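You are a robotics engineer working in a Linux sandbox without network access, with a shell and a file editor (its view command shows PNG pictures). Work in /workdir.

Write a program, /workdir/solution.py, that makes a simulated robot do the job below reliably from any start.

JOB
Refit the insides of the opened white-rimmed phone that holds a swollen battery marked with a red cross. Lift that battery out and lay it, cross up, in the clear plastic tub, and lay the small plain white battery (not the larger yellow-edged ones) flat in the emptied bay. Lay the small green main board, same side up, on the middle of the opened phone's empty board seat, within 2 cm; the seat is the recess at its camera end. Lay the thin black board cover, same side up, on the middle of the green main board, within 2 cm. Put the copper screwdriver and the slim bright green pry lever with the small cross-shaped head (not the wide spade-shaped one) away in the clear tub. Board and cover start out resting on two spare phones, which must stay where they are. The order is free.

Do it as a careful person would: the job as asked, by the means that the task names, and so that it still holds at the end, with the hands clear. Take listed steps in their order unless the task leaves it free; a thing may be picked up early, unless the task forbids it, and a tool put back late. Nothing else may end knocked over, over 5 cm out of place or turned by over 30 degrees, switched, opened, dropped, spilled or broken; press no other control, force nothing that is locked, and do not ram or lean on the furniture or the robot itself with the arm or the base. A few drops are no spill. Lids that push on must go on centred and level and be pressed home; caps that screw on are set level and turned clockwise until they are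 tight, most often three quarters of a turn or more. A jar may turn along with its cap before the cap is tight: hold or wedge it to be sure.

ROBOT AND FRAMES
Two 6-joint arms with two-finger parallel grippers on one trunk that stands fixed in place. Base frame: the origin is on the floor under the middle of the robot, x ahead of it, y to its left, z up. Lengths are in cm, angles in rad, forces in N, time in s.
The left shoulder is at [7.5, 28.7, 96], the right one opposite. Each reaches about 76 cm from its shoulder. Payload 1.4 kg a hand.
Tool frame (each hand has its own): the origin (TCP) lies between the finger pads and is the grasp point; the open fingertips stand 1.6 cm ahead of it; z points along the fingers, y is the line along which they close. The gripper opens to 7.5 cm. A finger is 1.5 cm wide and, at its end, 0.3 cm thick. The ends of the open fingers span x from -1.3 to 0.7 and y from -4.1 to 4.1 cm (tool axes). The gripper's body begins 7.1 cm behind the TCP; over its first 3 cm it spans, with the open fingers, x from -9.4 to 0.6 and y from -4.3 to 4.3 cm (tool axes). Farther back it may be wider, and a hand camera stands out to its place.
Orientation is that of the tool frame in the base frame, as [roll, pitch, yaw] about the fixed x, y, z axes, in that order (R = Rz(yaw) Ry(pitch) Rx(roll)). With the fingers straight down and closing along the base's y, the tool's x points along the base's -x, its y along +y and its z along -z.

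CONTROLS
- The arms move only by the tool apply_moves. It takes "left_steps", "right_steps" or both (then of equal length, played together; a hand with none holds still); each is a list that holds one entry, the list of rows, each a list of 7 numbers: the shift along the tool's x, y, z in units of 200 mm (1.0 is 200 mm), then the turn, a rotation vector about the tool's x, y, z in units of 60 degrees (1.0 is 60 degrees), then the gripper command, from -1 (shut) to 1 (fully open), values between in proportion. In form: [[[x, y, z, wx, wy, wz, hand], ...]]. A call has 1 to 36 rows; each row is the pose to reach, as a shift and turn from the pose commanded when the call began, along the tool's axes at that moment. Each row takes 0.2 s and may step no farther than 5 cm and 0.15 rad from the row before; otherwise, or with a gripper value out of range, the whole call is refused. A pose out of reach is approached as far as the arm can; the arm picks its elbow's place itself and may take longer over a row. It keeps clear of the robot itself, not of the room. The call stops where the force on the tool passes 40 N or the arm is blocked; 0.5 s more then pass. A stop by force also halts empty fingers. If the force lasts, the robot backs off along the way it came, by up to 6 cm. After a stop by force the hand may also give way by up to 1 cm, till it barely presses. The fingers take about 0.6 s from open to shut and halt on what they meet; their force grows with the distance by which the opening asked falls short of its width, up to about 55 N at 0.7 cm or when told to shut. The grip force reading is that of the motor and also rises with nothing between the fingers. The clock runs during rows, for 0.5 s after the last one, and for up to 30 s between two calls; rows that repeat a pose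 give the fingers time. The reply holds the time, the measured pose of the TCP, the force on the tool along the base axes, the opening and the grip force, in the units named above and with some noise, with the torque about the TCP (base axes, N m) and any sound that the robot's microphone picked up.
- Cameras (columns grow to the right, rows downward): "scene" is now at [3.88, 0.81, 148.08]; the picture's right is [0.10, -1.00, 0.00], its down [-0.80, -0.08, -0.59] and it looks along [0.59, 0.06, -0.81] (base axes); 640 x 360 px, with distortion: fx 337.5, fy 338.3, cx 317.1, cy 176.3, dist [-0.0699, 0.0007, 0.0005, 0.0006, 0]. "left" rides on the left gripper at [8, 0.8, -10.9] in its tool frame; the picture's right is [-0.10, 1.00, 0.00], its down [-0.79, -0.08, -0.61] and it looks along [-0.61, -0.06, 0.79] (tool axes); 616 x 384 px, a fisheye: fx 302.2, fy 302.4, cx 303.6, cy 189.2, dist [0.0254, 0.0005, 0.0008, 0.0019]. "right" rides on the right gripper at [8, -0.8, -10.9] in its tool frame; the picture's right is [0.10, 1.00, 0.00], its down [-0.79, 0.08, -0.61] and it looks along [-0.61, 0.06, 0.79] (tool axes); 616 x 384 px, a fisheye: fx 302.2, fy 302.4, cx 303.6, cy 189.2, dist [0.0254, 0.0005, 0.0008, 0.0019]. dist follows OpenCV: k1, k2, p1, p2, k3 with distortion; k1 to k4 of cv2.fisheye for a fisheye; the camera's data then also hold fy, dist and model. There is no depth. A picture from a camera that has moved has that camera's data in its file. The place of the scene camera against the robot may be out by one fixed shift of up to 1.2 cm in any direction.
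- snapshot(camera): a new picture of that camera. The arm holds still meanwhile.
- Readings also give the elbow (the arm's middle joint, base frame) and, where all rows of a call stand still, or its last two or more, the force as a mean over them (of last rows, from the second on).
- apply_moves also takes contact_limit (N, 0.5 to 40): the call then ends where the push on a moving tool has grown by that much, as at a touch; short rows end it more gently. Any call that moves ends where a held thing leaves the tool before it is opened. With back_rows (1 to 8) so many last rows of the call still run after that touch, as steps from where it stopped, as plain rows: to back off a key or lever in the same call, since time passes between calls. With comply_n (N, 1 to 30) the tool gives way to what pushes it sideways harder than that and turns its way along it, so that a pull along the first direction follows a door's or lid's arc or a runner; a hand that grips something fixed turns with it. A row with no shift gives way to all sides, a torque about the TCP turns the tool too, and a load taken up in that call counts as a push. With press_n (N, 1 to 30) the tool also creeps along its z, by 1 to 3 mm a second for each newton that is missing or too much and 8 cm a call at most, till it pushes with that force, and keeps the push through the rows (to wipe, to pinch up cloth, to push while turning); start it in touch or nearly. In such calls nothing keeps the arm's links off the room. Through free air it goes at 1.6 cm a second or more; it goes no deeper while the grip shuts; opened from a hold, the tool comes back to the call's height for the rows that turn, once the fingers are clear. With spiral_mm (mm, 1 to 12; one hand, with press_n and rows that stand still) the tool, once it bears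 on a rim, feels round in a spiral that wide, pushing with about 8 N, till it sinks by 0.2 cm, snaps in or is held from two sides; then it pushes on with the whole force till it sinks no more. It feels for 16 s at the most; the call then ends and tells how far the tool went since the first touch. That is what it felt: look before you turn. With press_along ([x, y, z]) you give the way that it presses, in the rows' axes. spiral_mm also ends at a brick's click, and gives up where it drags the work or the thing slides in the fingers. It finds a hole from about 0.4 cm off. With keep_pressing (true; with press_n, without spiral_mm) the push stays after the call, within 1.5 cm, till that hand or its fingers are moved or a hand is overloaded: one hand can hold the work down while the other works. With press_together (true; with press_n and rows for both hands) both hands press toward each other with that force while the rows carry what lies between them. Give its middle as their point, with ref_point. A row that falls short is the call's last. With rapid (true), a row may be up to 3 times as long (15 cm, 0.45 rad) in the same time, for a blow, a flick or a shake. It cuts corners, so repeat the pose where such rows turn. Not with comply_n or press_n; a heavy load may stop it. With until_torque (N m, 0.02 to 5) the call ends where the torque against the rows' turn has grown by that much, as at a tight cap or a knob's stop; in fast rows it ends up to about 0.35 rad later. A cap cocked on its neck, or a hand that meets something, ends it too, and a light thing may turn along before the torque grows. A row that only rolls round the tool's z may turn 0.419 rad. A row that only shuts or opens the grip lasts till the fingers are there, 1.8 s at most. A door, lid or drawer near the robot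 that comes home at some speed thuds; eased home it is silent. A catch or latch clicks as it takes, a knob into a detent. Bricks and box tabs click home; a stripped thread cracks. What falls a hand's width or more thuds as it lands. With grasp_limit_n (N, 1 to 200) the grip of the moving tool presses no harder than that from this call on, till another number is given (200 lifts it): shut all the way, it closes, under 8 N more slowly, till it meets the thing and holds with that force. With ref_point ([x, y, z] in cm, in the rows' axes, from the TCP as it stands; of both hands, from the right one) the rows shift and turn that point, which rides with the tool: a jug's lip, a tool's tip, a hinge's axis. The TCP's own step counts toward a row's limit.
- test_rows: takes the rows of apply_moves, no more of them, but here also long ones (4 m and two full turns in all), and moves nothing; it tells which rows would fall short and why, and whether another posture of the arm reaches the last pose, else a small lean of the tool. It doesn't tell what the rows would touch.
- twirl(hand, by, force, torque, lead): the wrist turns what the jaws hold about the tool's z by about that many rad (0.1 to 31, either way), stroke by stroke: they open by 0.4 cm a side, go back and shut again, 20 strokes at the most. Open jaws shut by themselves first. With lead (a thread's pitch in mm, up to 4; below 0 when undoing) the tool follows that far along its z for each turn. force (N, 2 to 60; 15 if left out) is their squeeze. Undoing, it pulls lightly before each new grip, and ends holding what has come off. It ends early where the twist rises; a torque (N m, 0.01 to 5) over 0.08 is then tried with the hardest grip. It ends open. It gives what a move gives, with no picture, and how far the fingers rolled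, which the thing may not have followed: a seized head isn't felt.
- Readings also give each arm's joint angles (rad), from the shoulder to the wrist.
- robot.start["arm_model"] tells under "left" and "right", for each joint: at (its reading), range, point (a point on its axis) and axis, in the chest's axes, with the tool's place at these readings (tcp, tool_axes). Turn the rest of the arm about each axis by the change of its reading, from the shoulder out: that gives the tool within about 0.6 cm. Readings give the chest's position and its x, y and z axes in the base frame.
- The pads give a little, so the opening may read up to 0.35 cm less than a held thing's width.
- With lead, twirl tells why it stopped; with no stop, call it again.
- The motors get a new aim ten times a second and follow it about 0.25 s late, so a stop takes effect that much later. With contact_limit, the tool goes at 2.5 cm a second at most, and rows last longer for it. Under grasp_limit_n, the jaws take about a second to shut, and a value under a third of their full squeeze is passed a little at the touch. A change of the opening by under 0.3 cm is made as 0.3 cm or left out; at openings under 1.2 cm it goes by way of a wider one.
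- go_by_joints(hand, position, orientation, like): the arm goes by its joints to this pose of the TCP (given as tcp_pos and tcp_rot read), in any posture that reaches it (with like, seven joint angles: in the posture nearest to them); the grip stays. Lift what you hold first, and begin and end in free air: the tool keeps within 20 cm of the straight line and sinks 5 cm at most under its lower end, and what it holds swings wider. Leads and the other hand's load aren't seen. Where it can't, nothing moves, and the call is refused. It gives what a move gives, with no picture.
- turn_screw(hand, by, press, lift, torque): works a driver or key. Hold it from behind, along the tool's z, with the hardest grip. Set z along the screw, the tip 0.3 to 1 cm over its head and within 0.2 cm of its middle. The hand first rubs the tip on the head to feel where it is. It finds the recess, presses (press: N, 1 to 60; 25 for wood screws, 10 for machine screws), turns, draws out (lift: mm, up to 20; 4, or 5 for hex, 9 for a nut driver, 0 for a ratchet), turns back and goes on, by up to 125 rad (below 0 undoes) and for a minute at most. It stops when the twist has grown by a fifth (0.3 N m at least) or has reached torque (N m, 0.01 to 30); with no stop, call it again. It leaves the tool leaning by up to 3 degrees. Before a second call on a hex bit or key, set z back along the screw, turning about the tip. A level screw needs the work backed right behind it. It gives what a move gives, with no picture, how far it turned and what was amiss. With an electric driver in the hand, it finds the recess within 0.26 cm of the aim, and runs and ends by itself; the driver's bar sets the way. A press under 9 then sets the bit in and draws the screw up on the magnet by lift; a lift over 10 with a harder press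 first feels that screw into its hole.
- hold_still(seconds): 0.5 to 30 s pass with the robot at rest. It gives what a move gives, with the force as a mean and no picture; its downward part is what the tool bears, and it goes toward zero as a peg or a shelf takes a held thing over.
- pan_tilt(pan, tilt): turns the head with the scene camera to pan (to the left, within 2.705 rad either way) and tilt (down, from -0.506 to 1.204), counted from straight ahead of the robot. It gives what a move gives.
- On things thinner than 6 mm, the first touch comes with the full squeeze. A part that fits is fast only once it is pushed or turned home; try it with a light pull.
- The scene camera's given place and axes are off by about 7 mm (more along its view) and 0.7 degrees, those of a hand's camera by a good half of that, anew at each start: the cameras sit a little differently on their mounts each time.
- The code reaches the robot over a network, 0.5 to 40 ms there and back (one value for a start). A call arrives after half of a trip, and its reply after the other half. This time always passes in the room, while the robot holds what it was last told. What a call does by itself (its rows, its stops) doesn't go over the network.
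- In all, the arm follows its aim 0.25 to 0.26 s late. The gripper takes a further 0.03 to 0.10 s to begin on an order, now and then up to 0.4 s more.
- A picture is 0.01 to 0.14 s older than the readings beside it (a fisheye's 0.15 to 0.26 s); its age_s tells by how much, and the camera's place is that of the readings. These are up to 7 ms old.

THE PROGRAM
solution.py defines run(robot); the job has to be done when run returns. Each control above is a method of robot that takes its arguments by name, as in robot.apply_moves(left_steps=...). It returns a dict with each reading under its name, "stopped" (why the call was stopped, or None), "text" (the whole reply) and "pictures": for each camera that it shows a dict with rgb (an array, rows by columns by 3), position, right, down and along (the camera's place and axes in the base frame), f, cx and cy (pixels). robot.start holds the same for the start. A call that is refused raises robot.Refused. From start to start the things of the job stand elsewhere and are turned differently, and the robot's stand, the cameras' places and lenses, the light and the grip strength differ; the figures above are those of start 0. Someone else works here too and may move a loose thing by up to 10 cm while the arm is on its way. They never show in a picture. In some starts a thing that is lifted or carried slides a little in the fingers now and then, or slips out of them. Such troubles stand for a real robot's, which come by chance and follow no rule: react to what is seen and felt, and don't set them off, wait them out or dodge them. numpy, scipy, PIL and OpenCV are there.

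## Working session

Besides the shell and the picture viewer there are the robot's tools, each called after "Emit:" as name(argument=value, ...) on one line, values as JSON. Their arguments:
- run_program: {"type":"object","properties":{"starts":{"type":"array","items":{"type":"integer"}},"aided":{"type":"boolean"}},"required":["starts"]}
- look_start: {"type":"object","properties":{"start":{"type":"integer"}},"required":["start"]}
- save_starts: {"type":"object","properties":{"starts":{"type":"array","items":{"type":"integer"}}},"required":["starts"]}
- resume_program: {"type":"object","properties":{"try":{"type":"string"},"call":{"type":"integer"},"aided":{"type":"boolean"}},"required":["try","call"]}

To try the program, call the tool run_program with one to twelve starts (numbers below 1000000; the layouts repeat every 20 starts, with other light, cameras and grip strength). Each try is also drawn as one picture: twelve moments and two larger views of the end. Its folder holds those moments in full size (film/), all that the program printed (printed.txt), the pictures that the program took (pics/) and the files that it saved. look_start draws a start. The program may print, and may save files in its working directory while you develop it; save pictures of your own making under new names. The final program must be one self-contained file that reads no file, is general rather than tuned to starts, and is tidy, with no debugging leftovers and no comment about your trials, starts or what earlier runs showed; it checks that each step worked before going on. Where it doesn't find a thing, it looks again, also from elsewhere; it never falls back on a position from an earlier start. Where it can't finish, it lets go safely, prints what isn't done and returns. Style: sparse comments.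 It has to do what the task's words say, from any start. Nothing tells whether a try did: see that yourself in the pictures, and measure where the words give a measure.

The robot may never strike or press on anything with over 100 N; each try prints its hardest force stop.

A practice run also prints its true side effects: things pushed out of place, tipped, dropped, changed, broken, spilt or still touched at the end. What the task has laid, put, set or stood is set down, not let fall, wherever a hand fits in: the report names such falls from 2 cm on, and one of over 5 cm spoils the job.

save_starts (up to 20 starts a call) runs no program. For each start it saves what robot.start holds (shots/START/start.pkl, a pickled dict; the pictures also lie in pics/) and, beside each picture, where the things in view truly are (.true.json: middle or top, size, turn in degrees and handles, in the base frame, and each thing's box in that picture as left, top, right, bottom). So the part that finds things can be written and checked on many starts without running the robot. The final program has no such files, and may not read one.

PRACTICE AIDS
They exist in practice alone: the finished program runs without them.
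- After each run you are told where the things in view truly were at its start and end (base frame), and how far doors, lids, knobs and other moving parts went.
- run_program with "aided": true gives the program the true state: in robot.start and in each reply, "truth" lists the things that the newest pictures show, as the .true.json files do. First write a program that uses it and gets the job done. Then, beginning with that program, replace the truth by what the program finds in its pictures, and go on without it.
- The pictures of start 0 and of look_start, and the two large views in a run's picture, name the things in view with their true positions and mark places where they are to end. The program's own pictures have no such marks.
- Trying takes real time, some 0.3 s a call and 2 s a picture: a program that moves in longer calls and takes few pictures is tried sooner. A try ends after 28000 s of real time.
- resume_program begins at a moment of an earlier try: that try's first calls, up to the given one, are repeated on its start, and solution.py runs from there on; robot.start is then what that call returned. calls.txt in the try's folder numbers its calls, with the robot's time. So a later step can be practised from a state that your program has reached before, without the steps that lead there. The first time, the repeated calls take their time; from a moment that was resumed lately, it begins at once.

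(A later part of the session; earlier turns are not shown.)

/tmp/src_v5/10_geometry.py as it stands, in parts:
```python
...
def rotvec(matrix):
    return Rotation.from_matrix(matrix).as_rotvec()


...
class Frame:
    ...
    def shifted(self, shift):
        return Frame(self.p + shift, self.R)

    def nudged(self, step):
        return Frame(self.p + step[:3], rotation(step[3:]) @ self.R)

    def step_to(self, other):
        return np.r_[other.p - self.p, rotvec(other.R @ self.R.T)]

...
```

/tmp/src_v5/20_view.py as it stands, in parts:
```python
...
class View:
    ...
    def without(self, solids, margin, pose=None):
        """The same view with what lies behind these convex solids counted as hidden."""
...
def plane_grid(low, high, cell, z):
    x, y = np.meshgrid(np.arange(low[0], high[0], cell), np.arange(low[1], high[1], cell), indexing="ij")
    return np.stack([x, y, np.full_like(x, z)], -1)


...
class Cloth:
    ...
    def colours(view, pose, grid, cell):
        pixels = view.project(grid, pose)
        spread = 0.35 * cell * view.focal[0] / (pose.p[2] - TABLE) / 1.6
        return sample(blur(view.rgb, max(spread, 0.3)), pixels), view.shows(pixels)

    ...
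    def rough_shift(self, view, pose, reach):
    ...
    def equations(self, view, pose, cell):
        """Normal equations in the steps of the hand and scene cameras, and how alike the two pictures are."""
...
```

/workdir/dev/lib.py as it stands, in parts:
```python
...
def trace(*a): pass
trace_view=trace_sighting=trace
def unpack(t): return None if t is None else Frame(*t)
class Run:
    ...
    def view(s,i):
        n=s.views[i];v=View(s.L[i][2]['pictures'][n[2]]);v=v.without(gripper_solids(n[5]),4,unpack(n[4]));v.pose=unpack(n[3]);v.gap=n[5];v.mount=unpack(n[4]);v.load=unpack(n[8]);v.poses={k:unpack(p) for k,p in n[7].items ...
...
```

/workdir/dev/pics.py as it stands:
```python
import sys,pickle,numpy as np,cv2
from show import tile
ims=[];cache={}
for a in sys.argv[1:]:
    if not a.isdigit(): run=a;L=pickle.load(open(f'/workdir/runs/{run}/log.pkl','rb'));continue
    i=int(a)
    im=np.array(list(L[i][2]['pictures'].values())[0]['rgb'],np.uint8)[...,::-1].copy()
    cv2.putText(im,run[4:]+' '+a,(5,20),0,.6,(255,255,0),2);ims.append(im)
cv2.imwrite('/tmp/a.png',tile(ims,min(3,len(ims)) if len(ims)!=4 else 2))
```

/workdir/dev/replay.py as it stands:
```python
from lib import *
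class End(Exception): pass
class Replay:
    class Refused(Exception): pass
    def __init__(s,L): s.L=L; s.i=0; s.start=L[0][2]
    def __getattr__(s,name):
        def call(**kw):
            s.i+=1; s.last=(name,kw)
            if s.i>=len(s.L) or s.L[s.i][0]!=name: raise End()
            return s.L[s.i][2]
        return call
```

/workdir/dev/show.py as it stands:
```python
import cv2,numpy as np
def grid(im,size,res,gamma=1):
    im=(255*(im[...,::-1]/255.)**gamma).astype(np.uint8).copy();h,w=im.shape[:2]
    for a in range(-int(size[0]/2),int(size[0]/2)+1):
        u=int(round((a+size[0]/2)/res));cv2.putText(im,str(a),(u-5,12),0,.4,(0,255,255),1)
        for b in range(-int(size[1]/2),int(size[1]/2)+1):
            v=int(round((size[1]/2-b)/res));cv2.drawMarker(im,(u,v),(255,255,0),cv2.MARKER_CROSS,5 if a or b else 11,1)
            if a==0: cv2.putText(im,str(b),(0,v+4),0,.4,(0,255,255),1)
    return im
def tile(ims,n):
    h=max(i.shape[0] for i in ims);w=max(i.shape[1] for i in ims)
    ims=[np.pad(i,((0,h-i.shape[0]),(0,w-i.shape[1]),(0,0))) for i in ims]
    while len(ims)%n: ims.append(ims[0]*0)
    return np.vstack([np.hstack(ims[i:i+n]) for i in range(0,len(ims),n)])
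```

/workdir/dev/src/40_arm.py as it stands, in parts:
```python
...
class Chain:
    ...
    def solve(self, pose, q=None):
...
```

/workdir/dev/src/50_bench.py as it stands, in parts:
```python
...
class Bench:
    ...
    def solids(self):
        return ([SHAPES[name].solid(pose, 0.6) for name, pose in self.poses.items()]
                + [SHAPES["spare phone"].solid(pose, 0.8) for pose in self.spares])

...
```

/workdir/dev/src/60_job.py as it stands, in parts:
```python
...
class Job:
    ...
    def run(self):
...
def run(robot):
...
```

Emit:
run_program(starts=[60,61,62,63,64,65,66,67,68,69])

```text
start 60: the program ran to its end; ended at 370 s after 223 calls; force stops 0; side effects: none; picture: runs/018_start60/film.png
truly, at the start (base frame, cm): screwdriver middle [50.6, -10.0, 76.5], turned -92.0 degrees; parts tub middle [63.7, -17.9, 78.0], turned 90.0 degrees; pry lever middle [48.0, -14.0, 76.2], turned 0.0 degrees; swollen battery middle [54.3, -0.1, 76.8], turned -90.0 degrees; parts tub top [63.7, -17.9, 76.4], turned 90.0 degrees; spare battery middle [52.4, -31.5, 76.2], turned 4.0 degrees; battery bay top [54.1, -0.1, 76.4], turned -90.0 degrees; main board middle [65.7, 10.5, 77.1], turned -153.0 degrees; board cover seat top [60.4, 0.0, 76.5], turned -90.0 degrees; board cover middle [51.0, 14.0, 77.1], turned -90.0 degrees; speaker module middle [49.7, 0.0, 76.6], turned -90.0 degrees; phone middle [51.0, 14.0, 76.5], turned 0.0 degrees; opened phone middle [56.0, 0.0, 76.4], turned -90.0 degrees; small phone frame middle [63.1, -17.6, 77.4], turned -177.0 degrees; small phone frame middle [64.6, -17.7, 76.7], turned 178.0 degrees; small phone middle [65.0, 13.0, 76.5], turned 0.0 degrees
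truly, at the end (base frame, cm): screwdriver middle [59.9, -18.7, 78.0], turned -180.0 degrees; parts tub middle [63.6, -17.9, 78.0], turned 90.0 degrees; pry lever middle [59.2, -17.8, 77.1], turned 25.0 degrees; swollen battery middle [64.1, -17.8, 78.1], turned -90.0 degrees; parts tub top [63.6, -17.9, 76.4], turned 90.0 degrees; spare battery middle [54.6, 0.0, 76.6], turned -90.0 degrees; battery bay top [54.2, -0.1, 76.4], turned -90.0 degrees; main board middle [60.6, 0.1, 76.4], turned -89.0 degrees; board cover seat top [60.5, 0.1, 76.5], turned -90.0 degrees; board cover middle [61.1, 0.0, 76.7], turned -89.0 degrees
truly, parts that move: tweezer leg turns from 0 (shut) to 3 (open) degrees: -0 at the start, -0 to -0 on the way, -0 at the end; swivel cap turns from 0 (shut) to 360 (open) degrees: 0 at the start, 0 to 0.7 on the way, -0 at the end; power key slides from 0 (shut) to 1 (open) mm: -0 at the start, -0 to -0 on the way, -0 at the end
All six things are in place.

start 61: the program ran to its end; ended at 363 s after 230 calls; force stops 0; side effects: none; picture: runs/018_start61/film.png
truly, at the start (base frame, cm): screwdriver middle [35.6, -5.0, 76.5], turned -92.0 degrees; parts tub middle [47.3, -19.1, 78.0], turned -77.0 degrees; pry lever middle [33.0, -9.0, 76.2], turned 0.0 degrees; swollen battery middle [39.4, 4.9, 76.8], turned -90.0 degrees; parts tub top [47.3, -19.1, 76.4], turned -77.0 degrees; spare battery middle [32.3, -28.6, 76.2], turned 13.0 degrees; battery bay top [39.1, 4.9, 76.4], turned -90.0 degrees; main board middle [49.4, 15.1, 77.1], turned 63.0 degrees; board cover seat top [45.4, 5.0, 76.5], turned -90.0 degrees; board cover middle [36.0, 19.0, 77.1], turned -90.0 degrees; speaker module middle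 [34.7, 5.0, 76.6], turned -90.0 degrees; swivel cap middle [29.7, -5.0, 77.0], turned to 0.0 degrees (shut 0.0, open 360.0); opened phone middle [41.0, 5.0, 76.4], turned -90.0 degrees; phone middle [36.0, 19.0, 76.5], turned 0.0 degrees; small phone middle [50.0, 18.0, 76.5], turned 0.0 degrees; small phone frame middle [46.5, -19.5, 76.7], turned 11.0 degrees
truly, at the end (base frame, cm): screwdriver middle [51.0, -17.8, 78.0], turned 12.0 degrees; parts tub middle [47.3, -19.1, 78.0], turned -77.0 degrees; pry lever middle [43.3, -19.8, 77.3], turned -167.0 degrees; swollen battery middle [47.3, -18.9, 78.1], turned 12.0 degrees; parts tub top [47.3, -19.1, 76.4], turned -77.0 degrees; spare battery middle [39.3, 5.0, 76.6], turned -90.0 degrees; battery bay top [39.1, 4.9, 76.4], turned -90.0 degrees; board cover seat top [45.4, 5.1, 76.5], turned -90.0 degrees; board cover middle [45.6, 5.1, 76.7], turned -90.0 degrees; phone middle [36.0, 19.0, 76.5], turned 0.0 degrees; small phone frame middle [46.5, -19.5, 76.7], turned 11.0 degrees; screw dish middle [56.5, -37.5, 76.7], turned -90.0 degrees; small phone frame middle [48.0, -19.3, 77.4], turned 16.0 degrees; swivel cap middle [52.3, -23.6, 78.0], turned to 0.1 degrees (shut 0.0, open 360.0); small phone middle [50.3, 18.0, 76.5], turned 0.0 degrees
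truly, parts that move: swivel cap turns from 0 (shut) to 360 (open) degrees: 0 at the start, 0 to 0.1 on the way, 0.1 at the end; wallet flap turns from 178 (shut) to 0 (open) degrees: 0 at the start, 0 to 0 on the way, 0 at the end; tweezer leg turns from 0 (shut) to 3 (open) degrees: -0 at the start, -0 to -0 on the way, -0 at the end; power key slides from 0 (shut) to 1 (open) mm: -0 at the start, -0 to -0 on the way, -0 at the end
white battery: the right arm stopped short: stopped in row 30 (right hand): the held thing left the tool; the commanded pose is now the measured one
All six things are in place.

start 62: the program ran to its end; ended at 397 s after 249 calls; force stops 0; side effects: none; picture: runs/018_start62/film.png
truly, at the start (base frame, cm): screwdriver middle [35.6, -10.0, 76.5], turned -92.0 degrees; parts tub middle [44.9, -26.0, 78.0], turned 102.0 degrees; pry lever middle [33.0, -14.0, 76.2], turned 0.0 degrees; swollen battery middle [39.3, -0.1, 76.8], turned -90.0 degrees; parts tub top [44.9, -26.0, 76.4], turned 102.0 degrees; spare battery middle [29.2, -36.1, 76.2], turned 60.0 degrees; battery bay top [39.1, -0.1, 76.4], turned -90.0 degrees; main board middle [50.4, 9.8, 77.1], turned 150.0 degrees; board cover seat top [45.4, 0.0, 76.5], turned -90.0 degrees; board cover middle [36.0, 14.0, 77.1], turned -90.0 degrees; speaker module middle [34.7, 0.0, 76.6], turned -90.0 degrees; small phone frame middle [44.2, -25.8, 77.4], turned -165.0 degrees; phone middle [36.0, 14.0, 76.5], turned 0.0 degrees; small phone frame middle [45.7, -25.6, 76.7], turned -170.0 degrees; swivel cap middle [29.7, -10.0, 77.0], turned to 0.0 degrees (shut 0.0, open 360.0); opened phone middle [41.0, 0.0, 76.4], turned -90.0 degrees
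truly, at the end (base frame, cm): screwdriver middle [49.2, -24.5, 77.0], turned 172.0 degrees; parts tub middle [44.9, -26.0, 78.0], turned 102.0 degrees; pry lever middle [40.7, -27.1, 77.9], turned -170.0 degrees; swollen battery middle [42.8, -22.0, 78.1], turned 6.0 degrees; parts tub top [44.9, -26.0, 76.4], turned 102.0 degrees; spare battery middle [39.4, 0.0, 76.6], turned -89.0 degrees; battery bay top [39.2, 0.0, 76.4], turned -89.0 degrees; board cover seat top [45.5, 0.2, 76.5], turned -89.0 degrees; board cover middle [45.6, 0.2, 76.8], turned -89.0 degrees; small phone frame middle [44.1, -25.8, 77.4], turned -165.0 degrees; small phone frame middle [45.7, -25.6, 76.7], turned -170.0 degrees; swivel cap middle [50.4, -30.3, 76.8], turned to 7.0 degrees (shut 0.0, open 360.0); phone middle [36.0, 14.0, 76.5], turned 0.0 degrees; screw dish middle [56.5, -42.5, 76.7], turned -90.0 degrees
truly, parts that move: swivel cap turns from 0 (shut) to 360 (open) degrees: 0 at the start, 0 to 7.7 on the way, 7 at the end; tweezer leg turns from 0 (shut) to 3 (open) degrees: -0 at the start, -0 to -0 on the way, -0 at the end; power key slides from 0 (shut) to 1 (open) mm: -0 at the start, -0 to -0 on the way, -0 at the end
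swollen battery: the right arm stopped short: stopped in row 26 (right hand): the held thing left the tool; the commanded pose is now the measured one
white battery: the right arm stopped short: stopped in row 5 (right hand): the held thing left the tool; the commanded pose is now the measured one
white battery: the right arm stopped short: stopped in row 7 (right hand): the held thing left the tool; the commanded pose is now the measured one
white battery: the right arm stopped short: stopped in row 19 (right hand): the held thing left the tool; the commanded pose is now the measured one
main board: the left arm stopped short: stopped in row 12 (left hand): the held thing left the tool; the commanded pose is now the measured one
All six things are in place.

start 63: the program ran to its end; ended at 462 s after 309 calls; force stops 0; side effects: none; picture: runs/018_start63/film.png
truly, at the start (base frame, cm): screwdriver middle [45.6, -10.0, 76.5], turned -92.0 degrees; parts tub middle [58.0, -16.0, 78.0], turned -90.0 degrees; pry lever middle [43.0, -14.0, 76.2], turned 0.0 degrees; swollen battery middle [49.3, -0.1, 76.8], turned -90.0 degrees; parts tub top [58.0, -16.0, 76.4], turned -90.0 degrees; spare battery middle [44.4, -27.0, 76.2], turned 90.0 degrees; battery bay top [49.1, -0.1, 76.4], turned -90.0 degrees; main board middle [59.3, 15.8, 77.1], turned 165.0 degrees; board cover seat top [55.4, 0.0, 76.5], turned -90.0 degrees; board cover middle [46.0, 14.0, 77.1], turned -90.0 degrees; speaker module middle [44.7, 0.0, 76.6], turned -90.0 degrees; phone middle [46.0, 14.0, 76.5], turned 0.0 degrees; small phone frame middle [57.1, -16.2, 76.7], turned -2.0 degrees; opened phone middle [51.0, 0.0, 76.4], turned -90.0 degrees; small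 phone frame middle [58.6, -16.3, 77.4], turned 3.0 degrees; small phone middle [60.0, 13.0, 76.5], turned 0.0 degrees
truly, at the end (base frame, cm): screwdriver middle [54.1, -15.5, 77.4], turned 2.0 degrees; parts tub middle [58.2, -16.0, 78.0], turned -90.0 degrees; pry lever middle [62.7, -15.5, 77.1], turned -88.0 degrees; swollen battery middle [58.9, -15.8, 78.1], turned -90.0 degrees; parts tub top [58.2, -16.0, 76.4], turned -90.0 degrees; spare battery middle [49.7, 0.5, 76.6], turned -88.0 degrees; battery bay top [49.4, 0.5, 76.4], turned -89.0 degrees; main board middle [55.5, 1.1, 76.7], turned 179.0 degrees; board cover seat top [55.7, 0.8, 76.5], turned -89.0 degrees; board cover middle [56.0, 0.5, 76.9], turned -89.0 degrees; phone middle [46.1, 14.0, 76.5], turned 0.0 degrees
truly, parts that move: swivel cap turns from 0 (shut) to 360 (open) degrees: 0 at the start, 0 to 0.1 on the way, 0 at the end; tweezer leg turns from 0 (shut) to 3 (open) degrees: -0 at the start, -0 to -0 on the way, -0 at the end; power key slides from 0 (shut) to 1 (open) mm: -0 at the start, -0 to -0 on the way, -0 at the end
swollen battery: the right arm stopped short: stopped in row 7 (right hand): the held thing left the tool; the commanded pose is now the measured one
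board cover: the left arm stopped short: stopped in row 15 (left hand): the held thing left the tool; the commanded pose is now the measured one
All six things are in place.

start 64: the program ran to its end; ended at 286 s after 177 calls; force stops 0; side effects: none; picture: runs/018_start64/film.png
truly, at the start (base frame, cm): screwdriver middle [40.6, -5.0, 76.5], turned -92.0 degrees; parts tub middle [53.0, -11.0, 78.0], turned -90.0 degrees; pry lever middle [38.0, -9.0, 76.2], turned 0.0 degrees; swollen battery middle [44.4, 4.9, 76.8], turned -90.0 degrees; parts tub top [53.0, -11.0, 76.4], turned -90.0 degrees; spare battery middle [44.9, -32.5, 76.2], turned -3.0 degrees; battery bay top [44.1, 4.9, 76.4], turned -90.0 degrees; main board middle [56.0, 16.0, 77.1], turned 100.0 degrees; board cover seat top [50.4, 5.0, 76.5], turned -90.0 degrees; board cover middle [41.0, 19.0, 77.1], turned -90.0 degrees; phone middle [41.0, 19.0, 76.5], turned 0.0 degrees; speaker module middle [39.7, 5.0, 76.6], turned -90.0 degrees; swivel cap middle [34.7, -5.0, 77.0], turned to 0.0 degrees (shut 0.0, open 360.0); opened phone middle [46.0, 5.0, 76.4], turned -90.0 degrees; small phone middle [55.0, 18.0, 76.5], turned 0.0 degrees; small phone frame middle [52.1, -11.2, 76.7], turned -2.0 degrees
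truly, at the end (base frame, cm): screwdriver middle [49.2, -10.7, 77.4], turned 1.0 degrees; parts tub middle [53.0, -11.0, 78.0], turned -90.0 degrees; swollen battery middle [52.8, -10.7, 78.1], turned -1.0 degrees; parts tub top [53.0, -11.0, 76.4], turned -90.0 degrees; spare battery middle [44.5, 5.2, 76.6], turned -90.0 degrees; battery bay top [44.2, 5.1, 76.4], turned -90.0 degrees; board cover seat top [50.5, 5.3, 76.5], turned -90.0 degrees; board cover middle [50.3, 5.3, 76.7], turned -90.0 degrees; phone middle [41.0, 19.0, 76.5], turned 0.0 degrees; swivel cap middle [49.3, -16.6, 77.4], turned to 0.1 degrees (shut 0.0, open 360.0)
truly, parts that move: swivel cap turns from 0 (shut) to 360 (open) degrees: 0 at the start, 0 to 0.1 on the way, 0.1 at the end; wallet flap turns from 178 (shut) to 0 (open) degrees: 0 at the start, 0 to 0 on the way, 0 at the end; temperature dial turns from 0 (shut) to 120 (open) degrees: 0 at the start, 0 to 0 on the way, 0 at the end; warming plate switch turns from -12 (shut) to 12 (open) degrees: -12 at the start, -12 to -12 on the way, -12 at the end; tweezer leg turns from 0 (shut) to 3 (open) degrees: -0 at the start, -0 to -0 on the way, -0 at the end; power key slides from 0 (shut) to 1 (open) mm: -0 at the start, -0 to -0 on the way, -0 at the end
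All six things are in place.

start 65: the program ran to its end; ended at 369 s after 235 calls; force stops 0; side effects: none; picture: runs/018_start65/film.png
truly, at the start (base frame, cm): screwdriver middle [45.6, -10.0, 76.5], turned -92.0 degrees; parts tub middle [58.0, -16.0, 78.0], turned -90.0 degrees; pry lever middle [43.0, -14.0, 76.2], turned 0.0 degrees; swollen battery middle [49.3, -0.1, 76.8], turned -90.0 degrees; parts tub top [58.0, -16.0, 76.4], turned -90.0 degrees; spare battery middle [45.8, -25.2, 76.2], turned 155.0 degrees; battery bay top [49.1, -0.1, 76.4], turned -90.0 degrees; main board middle [60.8, 11.0, 77.1], turned 71.0 degrees; board cover seat top [55.4, 0.0, 76.5], turned -90.0 degrees; board cover middle [46.0, 14.0, 77.1], turned -90.0 degrees; speaker module middle [44.7, 0.0, 76.6], turned -90.0 degrees; phone middle [46.0, 14.0, 76.5], turned 0.0 degrees; opened phone middle [51.0, 0.0, 76.4], turned -90.0 degrees; small phone frame middle [57.1, -16.2, 76.7], turned -2.0 degrees; small phone frame middle [58.6, -16.3, 77.4], turned 3.0 degrees; small phone middle [60.0, 13.0, 76.5], turned 0.0 degrees
truly, at the end (base frame, cm): screwdriver middle [53.8, -15.3, 77.4], turned 1.0 degrees; parts tub middle [58.2, -16.0, 78.0], turned -91.0 degrees; swollen battery middle [59.1, -16.0, 78.1], turned -91.0 degrees; parts tub top [58.2, -16.0, 76.4], turned -91.0 degrees; spare battery middle [49.4, -0.1, 76.6], turned -90.0 degrees; battery bay top [49.2, -0.1, 76.4], turned -90.0 degrees; board cover seat top [55.5, 0.0, 76.5], turned -90.0 degrees; board cover middle [55.6, 0.0, 76.7], turned -91.0 degrees; phone middle [46.2, 13.9, 76.5], turned 0.0 degrees; swivel cap middle [53.9, -21.3, 77.4], turned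 to 0.0 degrees (shut 0.0, open 360.0)
truly, parts that move: swivel cap turns from 0 (shut) to 360 (open) degrees: 0 at the start, 0 to 0 on the way, 0 at the end; temperature dial turns from 0 (shut) to 120 (open) degrees: 0 at the start, 0 to 0 on the way, 0 at the end; power key slides from 0 (shut) to 1 (open) mm: -0 at the start, -0 to -0 on the way, -0 at the end; tweezer leg turns from 0 (shut) to 3 (open) degrees: -0 at the start, -0 to -0 on the way, -0 at the end
All six things are in place.

start 66: the program ran to its end; ended at 358 s after 212 calls; force stops 0; side effects: battery doesn't lie flat; picture: runs/018_start66/film.png
truly, at the start (base frame, cm): screwdriver middle [45.6, -10.0, 76.5], turned -92.0 degrees; parts tub middle [58.0, -16.0, 78.0], turned -90.0 degrees; pry lever middle [43.0, -14.0, 76.2], turned 0.0 degrees; swollen battery middle [49.3, -0.1, 76.8], turned -90.0 degrees; parts tub top [58.0, -16.0, 76.4], turned -90.0 degrees; spare battery middle [41.5, -28.7, 76.2], turned -135.0 degrees; battery bay top [49.1, -0.1, 76.4], turned -90.0 degrees; main board middle [61.1, 16.5, 77.1], turned 6.0 degrees; board cover seat top [55.4, 0.0, 76.5], turned -90.0 degrees; board cover middle [46.0, 14.0, 77.1], turned -90.0 degrees; swivel cap middle [39.7, -10.0, 77.0], turned to 0.0 degrees (shut 0.0, open 360.0); phone middle [46.0, 14.0, 76.5], turned 0.0 degrees; speaker module middle [44.7, 0.0, 76.6], turned -90.0 degrees; opened phone middle [51.0, 0.0, 76.4], turned -90.0 degrees; small phone frame middle [57.1, -16.2, 76.7], turned -2.0 degrees; small phone frame middle [58.6, -16.3, 77.4], turned 3.0 degrees
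truly, at the end (base frame, cm): screwdriver middle [54.1, -15.5, 77.4], turned 1.0 degrees; parts tub middle [58.0, -16.0, 78.0], turned -90.0 degrees; pry lever middle [62.3, -15.7, 77.1], turned -10.0 degrees; swollen battery middle [52.8, -5.6, 78.5], turned -89.0 degrees; parts tub top [58.0, -16.0, 76.4], turned -90.0 degrees; spare battery middle [41.5, -28.7, 76.2], turned -135.0 degrees; battery bay top [49.2, 0.1, 76.4], turned -90.0 degrees; main board middle [55.7, 0.2, 76.6], turned 0.0 degrees; board cover seat top [55.5, 0.2, 76.5], turned -90.0 degrees; board cover middle [55.8, 0.3, 76.8], turned -90.0 degrees
truly, parts that move: swivel cap turns from 0 (shut) to 360 (open) degrees: 0 at the start, 0 to 0 on the way, 0 at the end; temperature dial turns from 0 (shut) to 120 (open) degrees: 0 at the start, 0 to 0 on the way, 0 at the end; warming plate switch turns from -12 (shut) to 12 (open) degrees: -12 at the start, -12 to -12 on the way, -12 at the end; tweezer leg turns from 0 (shut) to 3 (open) degrees: -0 at the start, -0 to -0 on the way, -0 at the end; power key slides from 0 (shut) to 1 (open) mm: -0 at the start, -0 to -0 on the way, -0 at the end
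swollen battery: the right arm stopped short: stopped in row 11 (right hand): the held thing left the tool; the commanded pose is now the measured one
swollen battery: the swollen battery is nowhere to be seen
board cover: the left arm stopped short: stopped in row 5 (left hand): the held thing left the tool; the commanded pose is now the measured one
Not done: swollen battery, white battery

start 67: the program ran to its end; ended at 296 s after 187 calls; force stops 0; side effects: none; picture: runs/018_start67/film.png
truly, at the start (base frame, cm): screwdriver middle [35.6, -5.0, 76.5], turned -92.0 degrees; parts tub middle [47.6, -21.2, 78.0], turned 90.0 degrees; pry lever middle [33.0, -9.0, 76.2], turned 0.0 degrees; swollen battery middle [39.4, 4.9, 76.8], turned -90.0 degrees; parts tub top [47.6, -21.2, 76.4], turned 90.0 degrees; spare battery middle [30.4, -24.3, 76.2], turned -18.0 degrees; battery bay top [39.1, 4.9, 76.4], turned -90.0 degrees; main board middle [50.9, 20.2, 77.1], turned 163.0 degrees; board cover seat top [45.4, 5.0, 76.5], turned -90.0 degrees; board cover middle [36.0, 19.0, 77.1], turned -90.0 degrees; swivel cap middle [29.7, -5.0, 77.0], turned to 0.0 degrees (shut 0.0, open 360.0); speaker module middle [34.7, 5.0, 76.6], turned -90.0 degrees; small phone frame middle [47.0, -20.9, 77.4], turned -177.0 degrees; small phone frame middle [48.5, -21.0, 76.7], turned 178.0 degrees; phone middle [36.0, 19.0, 76.5], turned 0.0 degrees; opened phone middle [41.0, 5.0, 76.4], turned -90.0 degrees
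truly, at the end (base frame, cm): screwdriver middle [51.6, -20.7, 77.4], turned -1.0 degrees; parts tub middle [47.6, -21.2, 78.0], turned 90.0 degrees; pry lever middle [43.7, -21.2, 77.9], turned 180.0 degrees; swollen battery middle [47.5, -20.8, 78.1], turned -1.0 degrees; parts tub top [47.6, -21.2, 76.4], turned 90.0 degrees; spare battery middle [39.1, 5.0, 76.6], turned -90.0 degrees; battery bay top [39.1, 5.0, 76.4], turned -90.0 degrees; main board middle [45.3, 5.0, 76.5], turned 90.0 degrees; board cover seat top [45.4, 5.2, 76.5], turned -90.0 degrees; board cover middle [45.5, 5.1, 76.8], turned -90.0 degrees; phone middle [36.0, 19.0, 76.5], turned 0.0 degrees; small phone frame middle [47.0, -20.9, 77.4], turned -177.0 degrees; swivel cap middle [51.5, -26.7, 77.4], turned to -0.0 degrees (shut 0.0, open 360.0); small phone frame middle [48.5, -21.0, 76.7], turned 178.0 degrees; screw dish middle [56.5, -37.5, 76.7], turned -90.0 degrees
truly, parts that move: swivel cap turns from 0 (shut) to 360 (open) degrees: 0 at the start, 0 to 0 on the way, -0 at the end; tweezer leg turns from 0 (shut) to 3 (open) degrees: -0 at the start, -0 to -0 on the way, -0 at the end; power key slides from 0 (shut) to 1 (open) mm: -0 at the start, -0 to -0 on the way, -0 at the end
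All six things are in place.

start 68: the program ran to its end; ended at 347 s after 214 calls; force stops 0; side effects: none; picture: runs/018_start68/film.png
truly, at the start (base frame, cm): screwdriver middle [40.6, -10.0, 76.5], turned -92.0 degrees; parts tub middle [53.0, -16.0, 78.0], turned -90.0 degrees; pry lever middle [38.0, -14.0, 76.2], turned 0.0 degrees; swollen battery middle [44.3, -0.1, 76.8], turned -90.0 degrees; parts tub top [53.0, -16.0, 76.4], turned -90.0 degrees; spare battery middle [41.1, -26.8, 76.2], turned 68.0 degrees; battery bay top [44.1, -0.1, 76.4], turned -90.0 degrees; main board middle [54.4, 9.8, 77.1], turned 137.0 degrees; board cover seat top [50.4, 0.0, 76.5], turned -90.0 degrees; board cover middle [41.0, 14.0, 77.1], turned -90.0 degrees; swivel cap middle [34.7, -10.0, 77.0], turned to 0.0 degrees (shut 0.0, open 360.0); speaker module middle [39.7, 0.0, 76.6], turned -90.0 degrees; phone middle [41.0, 14.0, 76.5], turned 0.0 degrees; opened phone middle [46.0, 0.0, 76.4], turned -90.0 degrees; small phone frame middle [52.1, -16.2, 76.7], turned -2.0 degrees; small phone frame middle [53.6, -16.3, 77.4], turned 3.0 degrees
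truly, at the end (base frame, cm): screwdriver middle [57.4, -16.6, 76.8], turned -179.0 degrees; parts tub middle [53.0, -16.0, 78.0], turned -90.0 degrees; pry lever middle [48.9, -15.8, 77.4], turned -175.0 degrees; swollen battery middle [53.2, -15.8, 78.1], turned -1.0 degrees; parts tub top [53.0, -16.0, 76.4], turned -90.0 degrees; spare battery middle [44.4, 0.0, 76.6], turned -90.0 degrees; battery bay top [44.1, 0.0, 76.4], turned -90.0 degrees; main board middle [50.5, 0.2, 76.4], turned 91.0 degrees; board cover seat top [50.4, 0.2, 76.5], turned -90.0 degrees; board cover middle [50.4, 0.1, 76.7], turned -90.0 degrees; phone middle [41.0, 14.0, 76.5], turned 0.0 degrees
truly, parts that move: swivel cap turns from 0 (shut) to 360 (open) degrees: 0 at the start, 0 to 1.3 on the way, 1.3 at the end; wallet flap turns from 178 (shut) to 0 (open) degrees: 0 at the start, 0 to 0 on the way, 0 at the end; power key slides from 0 (shut) to 1 (open) mm: -0 at the start, -0 to -0 on the way, -0 at the end
All six things are in place.

start 69: the program ran to its end; ended at 523 s after 319 calls; force stops 0; side effects: battery doesn't lie flat; picture: runs/018_start69/film.png
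truly, at the start (base frame, cm): screwdriver middle [40.6, 0.0, 76.5], turned -92.0 degrees; parts tub middle [53.0, -6.0, 78.0], turned -90.0 degrees; pry lever middle [38.0, -4.0, 76.2], turned 0.0 degrees; swollen battery middle [44.3, 9.9, 76.8], turned -90.0 degrees; parts tub top [53.0, -6.0, 76.4], turned -90.0 degrees; spare battery middle [39.5, -18.9, 76.2], turned -129.0 degrees; battery bay top [44.1, 9.9, 76.4], turned -90.0 degrees; main board middle [55.1, 25.3, 77.1], turned 147.0 degrees; board cover seat top [50.4, 10.0, 76.5], turned -90.0 degrees; board cover middle [41.0, 24.0, 77.1], turned -90.0 degrees; speaker module middle [39.7, 10.0, 76.6], turned -90.0 degrees; phone middle [41.0, 24.0, 76.5], turned 0.0 degrees; opened phone middle [46.0, 10.0, 76.4], turned -90.0 degrees; small phone frame middle [52.1, -6.2, 76.7], turned -2.0 degrees; small phone frame middle [53.6, -6.3, 77.4], turned 3.0 degrees; small phone middle [55.0, 23.0, 76.5], turned 0.0 degrees
truly, at the end (base frame, cm): screwdriver middle [50.3, -6.2, 76.7], turned -1.0 degrees; parts tub middle [54.4, -6.5, 78.0], turned -93.0 degrees; pry lever middle [50.8, -6.1, 77.3], turned 0.0 degrees; swollen battery middle [48.3, 4.6, 78.4], turned -89.0 degrees; parts tub top [54.4, -6.5, 76.4], turned -93.0 degrees; spare battery middle [39.5, -18.9, 76.2], turned -129.0 degrees; battery bay top [44.1, 10.2, 76.4], turned -90.0 degrees; main board middle [50.5, 10.3, 76.4], turned 89.0 degrees; board cover seat top [50.4, 10.4, 76.5], turned -90.0 degrees; board cover middle [50.7, 10.3, 76.7], turned -90.0 degrees; phone middle [41.0, 24.0, 76.5], turned 0.0 degrees
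truly, parts that move: tweezer leg turns from 0 (shut) to 3 (open) degrees: -0 at the start, -0 to -0 on the way, -0 at the end; swivel cap turns from 0 (shut) to 360 (open) degrees: 0 at the start, -7 to 3.1 on the way, -0.1 at the end; temperature dial turns from 0 (shut) to 120 (open) degrees: 0 at the start, 0 to 0 on the way, 0 at the end; warming plate switch turns from -12 (shut) to 12 (open) degrees: -12 at the start, -12 to -12 on the way, -12 at the end; power key slides from 0 (shut) to 1 (open) mm: -0 at the start, -0 to -0 on the way, -0 at the end
swollen battery: the swollen battery has moved
swollen battery: the right arm stopped short: stopped in row 11 (right hand): the held thing left the tool; the commanded pose is now the measured one
swollen battery: the swollen battery is nowhere to be seen
screwdriver: the right arm cannot reach [53. -6. 81.]
main board: the left arm stopped short: stopped in row 6 (left hand): the held thing left the tool; the commanded pose is now the measured one
main board: the left arm stopped short: stopped in row 10 (left hand): the held thing left the tool; the commanded pose is now the measured one
Not done: swollen battery, white battery
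```

```bash
cd /workdir/dev; for s in 66 69; do sed -n '/===== swollen/,/===== screw/p' ../runs/018_start$s/out.txt | grep -v ' view \|flat/slid\|lower\|hover' | cut -c1-170 | head -24; done
```

```text
[18] ===== swollen battery
[18]   plan swollen battery right 1.5 lean 18.0 width 5.8 tub [0.  0.  1.7] -1.57
[20]     see swollen battery near score 0.67 seen 1.0 [48.92  0.19 76.31] yaw 0.63 tilt 0.0
[22]     see swollen battery near score 0.73 seen 1.0 [48.87  0.17 76.33] yaw 0.46 tilt 0.0
[24]     see swollen battery near score 0.74 seen 1.0 [48.89  0.17 76.32] yaw 0.38 tilt 0.0
[28]     see swollen battery near score 0.72 seen 1.0 [48.84  0.16 76.31] yaw 0.32 tilt 0.0
[28]    touch [-0.09 -0.   -0.4  -0.14  0.65  0.03] tip [48.92  0.16 76.71]
[30]    gripped 5.71
[32]    lifted 5.71 0.16
[33]     see swollen battery held score 0.63 seen 0.88 [48.59 -0.09 77.01] yaw 0.66 tilt 1.21
[34] !! apply_moves stopped in row 11 (right hand): the held thing left the tool; the comm {}
[34] TROUBLE swollen battery the right arm stopped short: stopped in row 11 (right hand): the held thing left the tool; the commanded pose is now the measured one
[40]     see swollen battery near score 0.1 seen 1.0 [ 57.65 -12.66  77.14] yaw 3.54 tilt 0.0
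[40]     see swollen battery wide score 0.41 seen 1.0 [54.07 -5.79 77.16] yaw 90.95 tilt 0.0
[45]     see swollen battery near score 0.35 seen 1.0 [55.13 -7.35 77.53] yaw 0.93 tilt 0.0
[45]     see swollen battery wide score 0.43 seen 1.0 [54.12 -7.24 77.57] yaw -88.86 tilt 0.0
[47]     see swollen battery near score 0.03 seen 1.0 [ 40.92 -28.34  76.17] yaw -3.7 tilt 0.0
[47]     see swollen battery wide score 0.38 seen 1.0 [ 40.87 -28.24  76.11] yaw -44.65 tilt 0.0
[49]     see swollen battery near score 0.09 seen 1.0 [ 57.63 -12.92  77.53] yaw 2.98 tilt 0.0
[49]     see swollen battery wide score 0.45 seen 0.63 [53.33 -4.5  77.1 ] yaw 90.8 tilt 0.0
[51]     see swollen battery near score 0.08 seen 1.0 [ 45.11 -39.99  76.21] yaw 6.73 tilt 0.0
[51]     see swollen battery wide score 0.35 seen 1.0 [ 40.99 -28.25  76.04] yaw -44.42 tilt 0.0
[53]     see swollen battery near score 0.02 seen 1.0 [ 42.01 -24.27  76.38] yaw -7.1 tilt 0.0
[53]     see swollen battery wide score 0.4 seen 1.0 [ 41.05 -28.2   76.03] yaw -44.46 tilt 0.0
[18] ===== swollen battery
[18]   plan swollen battery right 2.8 lean 29.0 width 5.8 tub [0.  0.  1.7] -1.57
[20]     see swollen battery near score 0.66 seen 1.0 [46.12 10.64 76.34] yaw 0.41 tilt 0.0
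[23]     see swollen battery near score 0.31 seen 0.99 [44.51  9.71 76.57] yaw 0.48 tilt 0.0
[25]     see swollen battery near score 0.48 seen 1.0 [43.75  9.66 76.67] yaw 0.55 tilt 0.0
[25] TROUBLE swollen battery the swollen battery has moved
[30]     see swollen battery near score 0.16 seen 1.0 [45.45  9.83 76.13] yaw 0.4 tilt 0.0
[30]     see swollen battery wide score 0.55 seen 1.0 [46.09 10.62 76.31] yaw 0.95 tilt 0.0
[30]   plan swollen battery right 3.03 lean 29.0 width 5.8 tub [0.  0.  1.7] -1.57
[34]     see swollen battery near score 0.61 seen 1.0 [46.18 10.61 76.33] yaw 0.53 tilt 0.0
[34]     see swollen battery wide score 0.61 seen 1.0 [46.18 10.61 76.33] yaw 0.53 tilt 0.0
[36]     see swollen battery near score 0.69 seen 1.0 [46.07 10.67 76.33] yaw 0.55 tilt 0.0
[40]     see swollen battery near score 0.65 seen 1.0 [46.1  10.68 76.31] yaw 0.62 tilt 0.0
[40]    touch [-0.07 -0.04 -0.42 -0.01  0.68 -0.  ] tip [46.17 10.72 76.73]
[42]    gripped 5.7
[44]    lifted 5.7 0.06
[45]     see swollen battery held score 0.53 seen 0.87 [45.87 10.48 76.96] yaw 1.37 tilt 1.07
[46] !! apply_moves stopped in row 11 (right hand): the held thing left the tool; the comm {}
[46] TROUBLE swollen battery the right arm stopped short: stopped in row 11 (right hand): the held thing left the tool; the commanded pose is now the measured one
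[52]     see swollen battery near score 0.06 seen 1.0 [52.69  1.42 77.19] yaw 0.99 tilt 0.0
[52]     see swollen battery wide score 0.2 seen 1.0 [54.95 -2.02 77.91] yaw 93.26 tilt 0.0
[57]     see swollen battery near score 0.23 seen 1.0 [46.96 11.94 75.87] yaw 0.86 tilt 0.0
[57]     see swollen battery wide score 0.23 seen 1.0 [52.29 12.01 76.72] yaw 90.52 tilt 0.0
[61]     see swollen battery near score 0.04 seen 1.0 [ 41.37 -17.11  76.08] yaw -1.07 tilt 0.0
```

```bash
cd /workdir/dev; python pics.py 018_start66 40 45 49; cp /tmp/a.png /tmp/b.png; python pics.py 018_start69 23 52 57; python -c "
import cv2,numpy as np
cv2.imwrite('/tmp/a.png',np.vstack([cv2.imread('/tmp/b.png'),cv2.imread('/tmp/a.png')]))"; sed -n '/===== swollen/,/===== screw/p' ../runs/018_start69/out.txt | cut -c1-170 | head -24; head -16 ../runs/018_start69/out.txt
```

```text
[18] ===== swollen battery
[18]   plan swollen battery right 2.8 lean 29.0 width 5.8 tub [0.  0.  1.7] -1.57
[20]     view 20 r 0.99 [-0.1  -0.29 -0.5  -0.84  0.96  0.09]
[20]     see swollen battery near score 0.66 seen 1.0 [46.12 10.64 76.34] yaw 0.41 tilt 0.0
[23]     view 23 r 0.0 [0. 0. 0. 0. 0. 0.]
[23]     see swollen battery near score 0.31 seen 0.99 [44.51  9.71 76.57] yaw 0.48 tilt 0.0
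[23]    hover [-1.54 -0.86  0.45  0.36 -0.43  0.19]
[25]     view 25 r 0.0 [0. 0. 0. 0. 0. 0.]
[25]     see swollen battery near score 0.48 seen 1.0 [43.75  9.66 76.67] yaw 0.55 tilt 0.0
[25] TROUBLE swollen battery the swollen battery has moved
[30]     view 30 l 0.98 [ 0.14  0.1   0.05  0.32  0.06 -0.07]
[30]     see swollen battery near score 0.16 seen 1.0 [45.45  9.83 76.13] yaw 0.4 tilt 0.0
[30]     see swollen battery wide score 0.55 seen 1.0 [46.09 10.62 76.31] yaw 0.95 tilt 0.0
[30]   plan swollen battery right 3.03 lean 29.0 width 5.8 tub [0.  0.  1.7] -1.57
[34]     view 34 r 0.99 [ 0.33  0.32  0.31  0.97 -0.7  -0.03]
[34]     see swollen battery near score 0.61 seen 1.0 [46.18 10.61 76.33] yaw 0.53 tilt 0.0
[34]     see swollen battery wide score 0.61 seen 1.0 [46.18 10.61 76.33] yaw 0.53 tilt 0.0
[36]     view 36 r 0.98 [ 0.   -0.05  0.01  0.13 -0.19  0.05]
[36]     see swollen battery near score 0.69 seen 1.0 [46.07 10.67 76.33] yaw 0.55 tilt 0.0
[36]    hover [-0.05  0.1   0.01 -0.09  0.29  0.06]
[37]     lower 0.4 [-0.03 -0.1  -0.4  -0.27  0.16 -0.06]
[38]     lower 1.0 [-0.08 -0.01 -0.34 -0.19  0.38  0.12]
[39]     lower 1.6 [-0.09 -0.06 -0.34  0.05  0.73  0.05]
[40]     view 40 r 0.98 [ 0.02 -0.05  0.07  0.06  0.05  0.13]
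[18]     view 6 l 0.97 [ 2.69  1.41  0.88 -0.43  4.34 -0.56]
[18]     view 8 l 0.97 [ 0.06 -0.04  0.03  0.4   0.08  0.02]
[18]     view 10 l 0.98 [ 0.16  0.18  0.1   0.38 -0.06 -0.11]
[18]     view 14 r 0.98 [ 0.92  1.17 -0.76  2.37 -4.44 -1.38]
[18]     view 16 r 0.97 [-0.25 -0.12 -0.25  0.03 -0.06 -0.19]
[18]     view 18 r 0.98 [-0.34 -0.24 -0.63 -0.8   0.06  0.1 ]
[18] scale [ 0.   -1.2  -0.74 -1.53 -1.   -0.39] [1.2  1.51 0.52 1.25 1.83 0.54]
[18]     view 6 l 0.97 [ 2.81  1.28  0.75 -0.37  4.48 -0.56]
[18]     view 8 l 0.97 [ 0.11 -0.01  0.04  0.36  0.11  0.02]
[18]     view 10 l 0.98 [ 0.14  0.25  0.16  0.36 -0.02 -0.1 ]
[18]     view 14 r 0.98 [ 1.    1.28 -0.88  2.38 -4.34 -1.41]
[18]     view 16 r 0.97 [-0.19 -0.11 -0.26  0.08 -0.08 -0.18]
[18]     view 18 r 0.98 [-0.34 -0.31 -0.56 -0.8   0.1   0.09]
[18] ===== swollen battery
[18]   plan swollen battery right 2.8 lean 29.0 width 5.8 tub [0.  0.  1.7] -1.57
[20]     view 20 r 0.99 [-0.1  -0.29 -0.5  -0.84  0.96  0.09]
```

View /tmp/a.png

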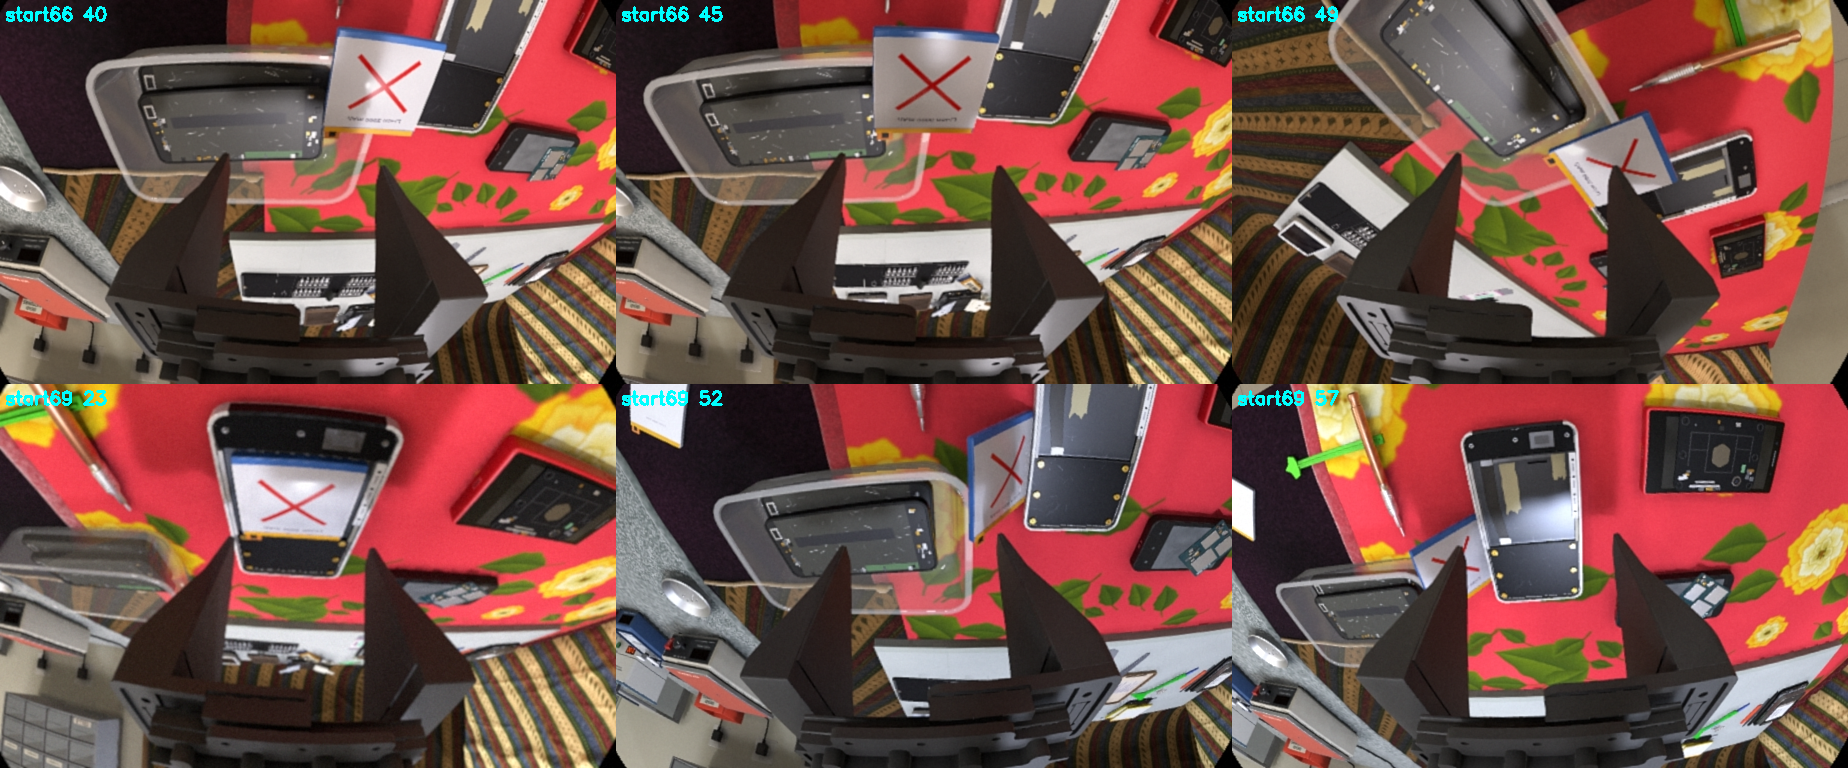

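```bash
cd /workdir/dev; cat > f69.py <<'E'
from replay import *
R=Run('018_start69');rb=Replay(R.L[:24]);job=Job(rb)
try: job.run()
except End: pass
b=job.bench;arm=b.arms[1]
for i in range(19,26):
    n,kw,r=R.L[i]
    if n=='apply_moves':print(i,len(kw['right_steps'][0]),r['right_tcp_pos'],r['right_joint angles'],r['right_contact_force'],r['right_moment'])
for i in (23,25,36):
  v=R.view(i);guess=unpack(R.views[i][9]);c=b.cloth
  for start in (guess,guess.shifted((1.6,.9,0)),guess.shifted((2.4,.9,0)),c.rough_shift(v,guess,6)):
    pose=start;prior=np.diag([1,1,1,400,400,400.])
    for cell,rounds in ((0.6,6),(0.33,5),(0.18,4)):
        bare=v.without(b.solids(),3,pose)
        for _ in range(rounds):
            H,bb,al=c.equations(bare,pose,cell);pose=pose.nudged(np.linalg.solve(H[:6,:6]+prior,bb[:6]+prior@pose.step_to(start)))
    print(i,guess.step_to(start)[:3],guess.step_to(pose)*[1,1,1,57,57,57],al)
E
sed -i 's/^trace_view=trace_sighting=trace/trace_view=trace_sighting=trace;DEG=np.array([1,1,1,57.3,57.3,57.3])/' lib.py; python f69.py; grep -c 'view [0-9]* [lr] 0.0 ' ../runs/01[3-8]_*/out.txt | grep -v ':0'
```

```text
19 11 [45.01, 9.19, 83.99] [0.841, 1.14, 0.0, 0.637, 1.065, 1.927, 0.745] [-5.3, -6.1, 0.0] [-0.07, 0.05, 0.03]
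21 7 [45.17, 9.5, 80.91] [0.845, 1.161, 0.0, 0.721, 0.955, 1.93, 0.747] [0.6, -1.2, 1.5] [-0.04, 0.06, 0.05]
22 4 [45.06, 9.4, 80.38] [0.845, 1.18, 0.0, 0.702, 0.969, 1.93, 0.754] [-2.7, -3.1, 0.9] [0.04, 0.04, 0.05]
24 7 [43.54, 8.34, 80.38] [0.853, 1.052, 0.0, 0.948, 0.848, 1.934, 0.759] [5.3, 5.6, -0.3] [0.0, 0.02, 0.06]
23 [0. 0. 0.] [ 0.34  0.48  0.5   1.2  -1.2  -0.31] 0.9885367751121521
23 [1.6 0.9 0. ] [ 0.42  0.47  0.51  1.2  -1.12 -0.24] 0.987945556640625
23 [2.4 0.9 0. ] [ 0.35  0.49  0.49  1.19 -1.2  -0.32] 0.9887206554412842
23 [-1.2 -0.4  0. ] [-0.93 -0.44 -0.23 -0.08  0.19  0.08] 0.41836613416671753
25 [0. 0. 0.] [ 0.33  0.41  0.43  0.87 -1.06 -0.02] 0.9836495518684387
25 [1.6 0.9 0. ] [ 0.34  0.41  0.42  0.9  -1.07  0.01] 0.9832261800765991
25 [2.4 0.9 0. ] [ 0.51  0.4   0.4   1.06 -0.95 -0.21] 0.8827553987503052
25 [0.4 0.8 0. ] [ 0.36  0.34  0.43  1.07 -0.87  0.08] 0.9814887642860413
36 [0. 0. 0.] [-0.02 -0.01  0.   -0.04 -0.4   0.09] 0.9787722229957581
36 [1.6 0.9 0. ] [-0.   -0.02 -0.01  0.03 -0.38  0.17] 0.9768630266189575
36 [2.4 0.9 0. ] [ 1.96  0.83 -0.24 -0.08  1.1   1.68] 0.9807994365692139
36 [0. 0. 0.] [-0.02 -0.01  0.   -0.04 -0.4   0.09] 0.9787722229957581
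../runs/013_start0/out.txt:4
../runs/013_start13/out.txt:2
../runs/014_start44/out.txt:1
../runs/014_start46/out.txt:3
../runs/014_start48/out.txt:1
../runs/014_start49/out.txt:2
../runs/014_start50/out.txt:1
../runs/014_start54/out.txt:6
../runs/015_start42/out.txt:1
../runs/015_start51/out.txt:1
../runs/015_start57/out.txt:4
../runs/017_start40/out.txt:4
../runs/017_start43/out.txt:5
../runs/017_start48/out.txt:2
../runs/017_start52/out.txt:1
../runs/018_start60/out.txt:2
../runs/018_start63/out.txt:5
../runs/018_start64/out.txt:1
../runs/018_start69/out.txt:5
```

```bash
cd /workdir/dev; cat >> f69.py <<'E'
ims=[]
for i in (20,23,36):
    v=R.view(i);print(i,v.pose.p,rotvec(v.pose.R), R.L[i][2]['pictures']['right']['position'])
    bare=v.without(b.solids(),3);grid=plane_grid((30,-20),(70,45),.12,76)
    rgb,m=c.colours(bare,v.pose,grid,.12);ims.append(rgb*(.4+.6*m[...,None]))
rgb,m=c.colours(c.view,c.view.pose,grid,.12);ims.append(rgb*(.4+.6*m[...,None]))
cv2.imwrite('/tmp/a.png',np.vstack([np.hstack(ims[:2]),np.hstack(ims[2:])])[...,::-1])
E
python f69.py | tail -3
```

```text
20 [33.4   9.48 88.54] [1.41 1.61 1.  ] [32.99  8.25 90.23]
23 [33.51  9.82 85.03] [1.42 1.61 0.99] [33.06  8.59 86.64]
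36 [33.5   9.7  85.07] [1.41 1.6  1.01] [32.61  8.08 86.14][ WARN:0@18.503] global loadsave.cpp:1063 imwrite_ Unsupported depth image for selected encoder is fallbacked to CV_8U.
```

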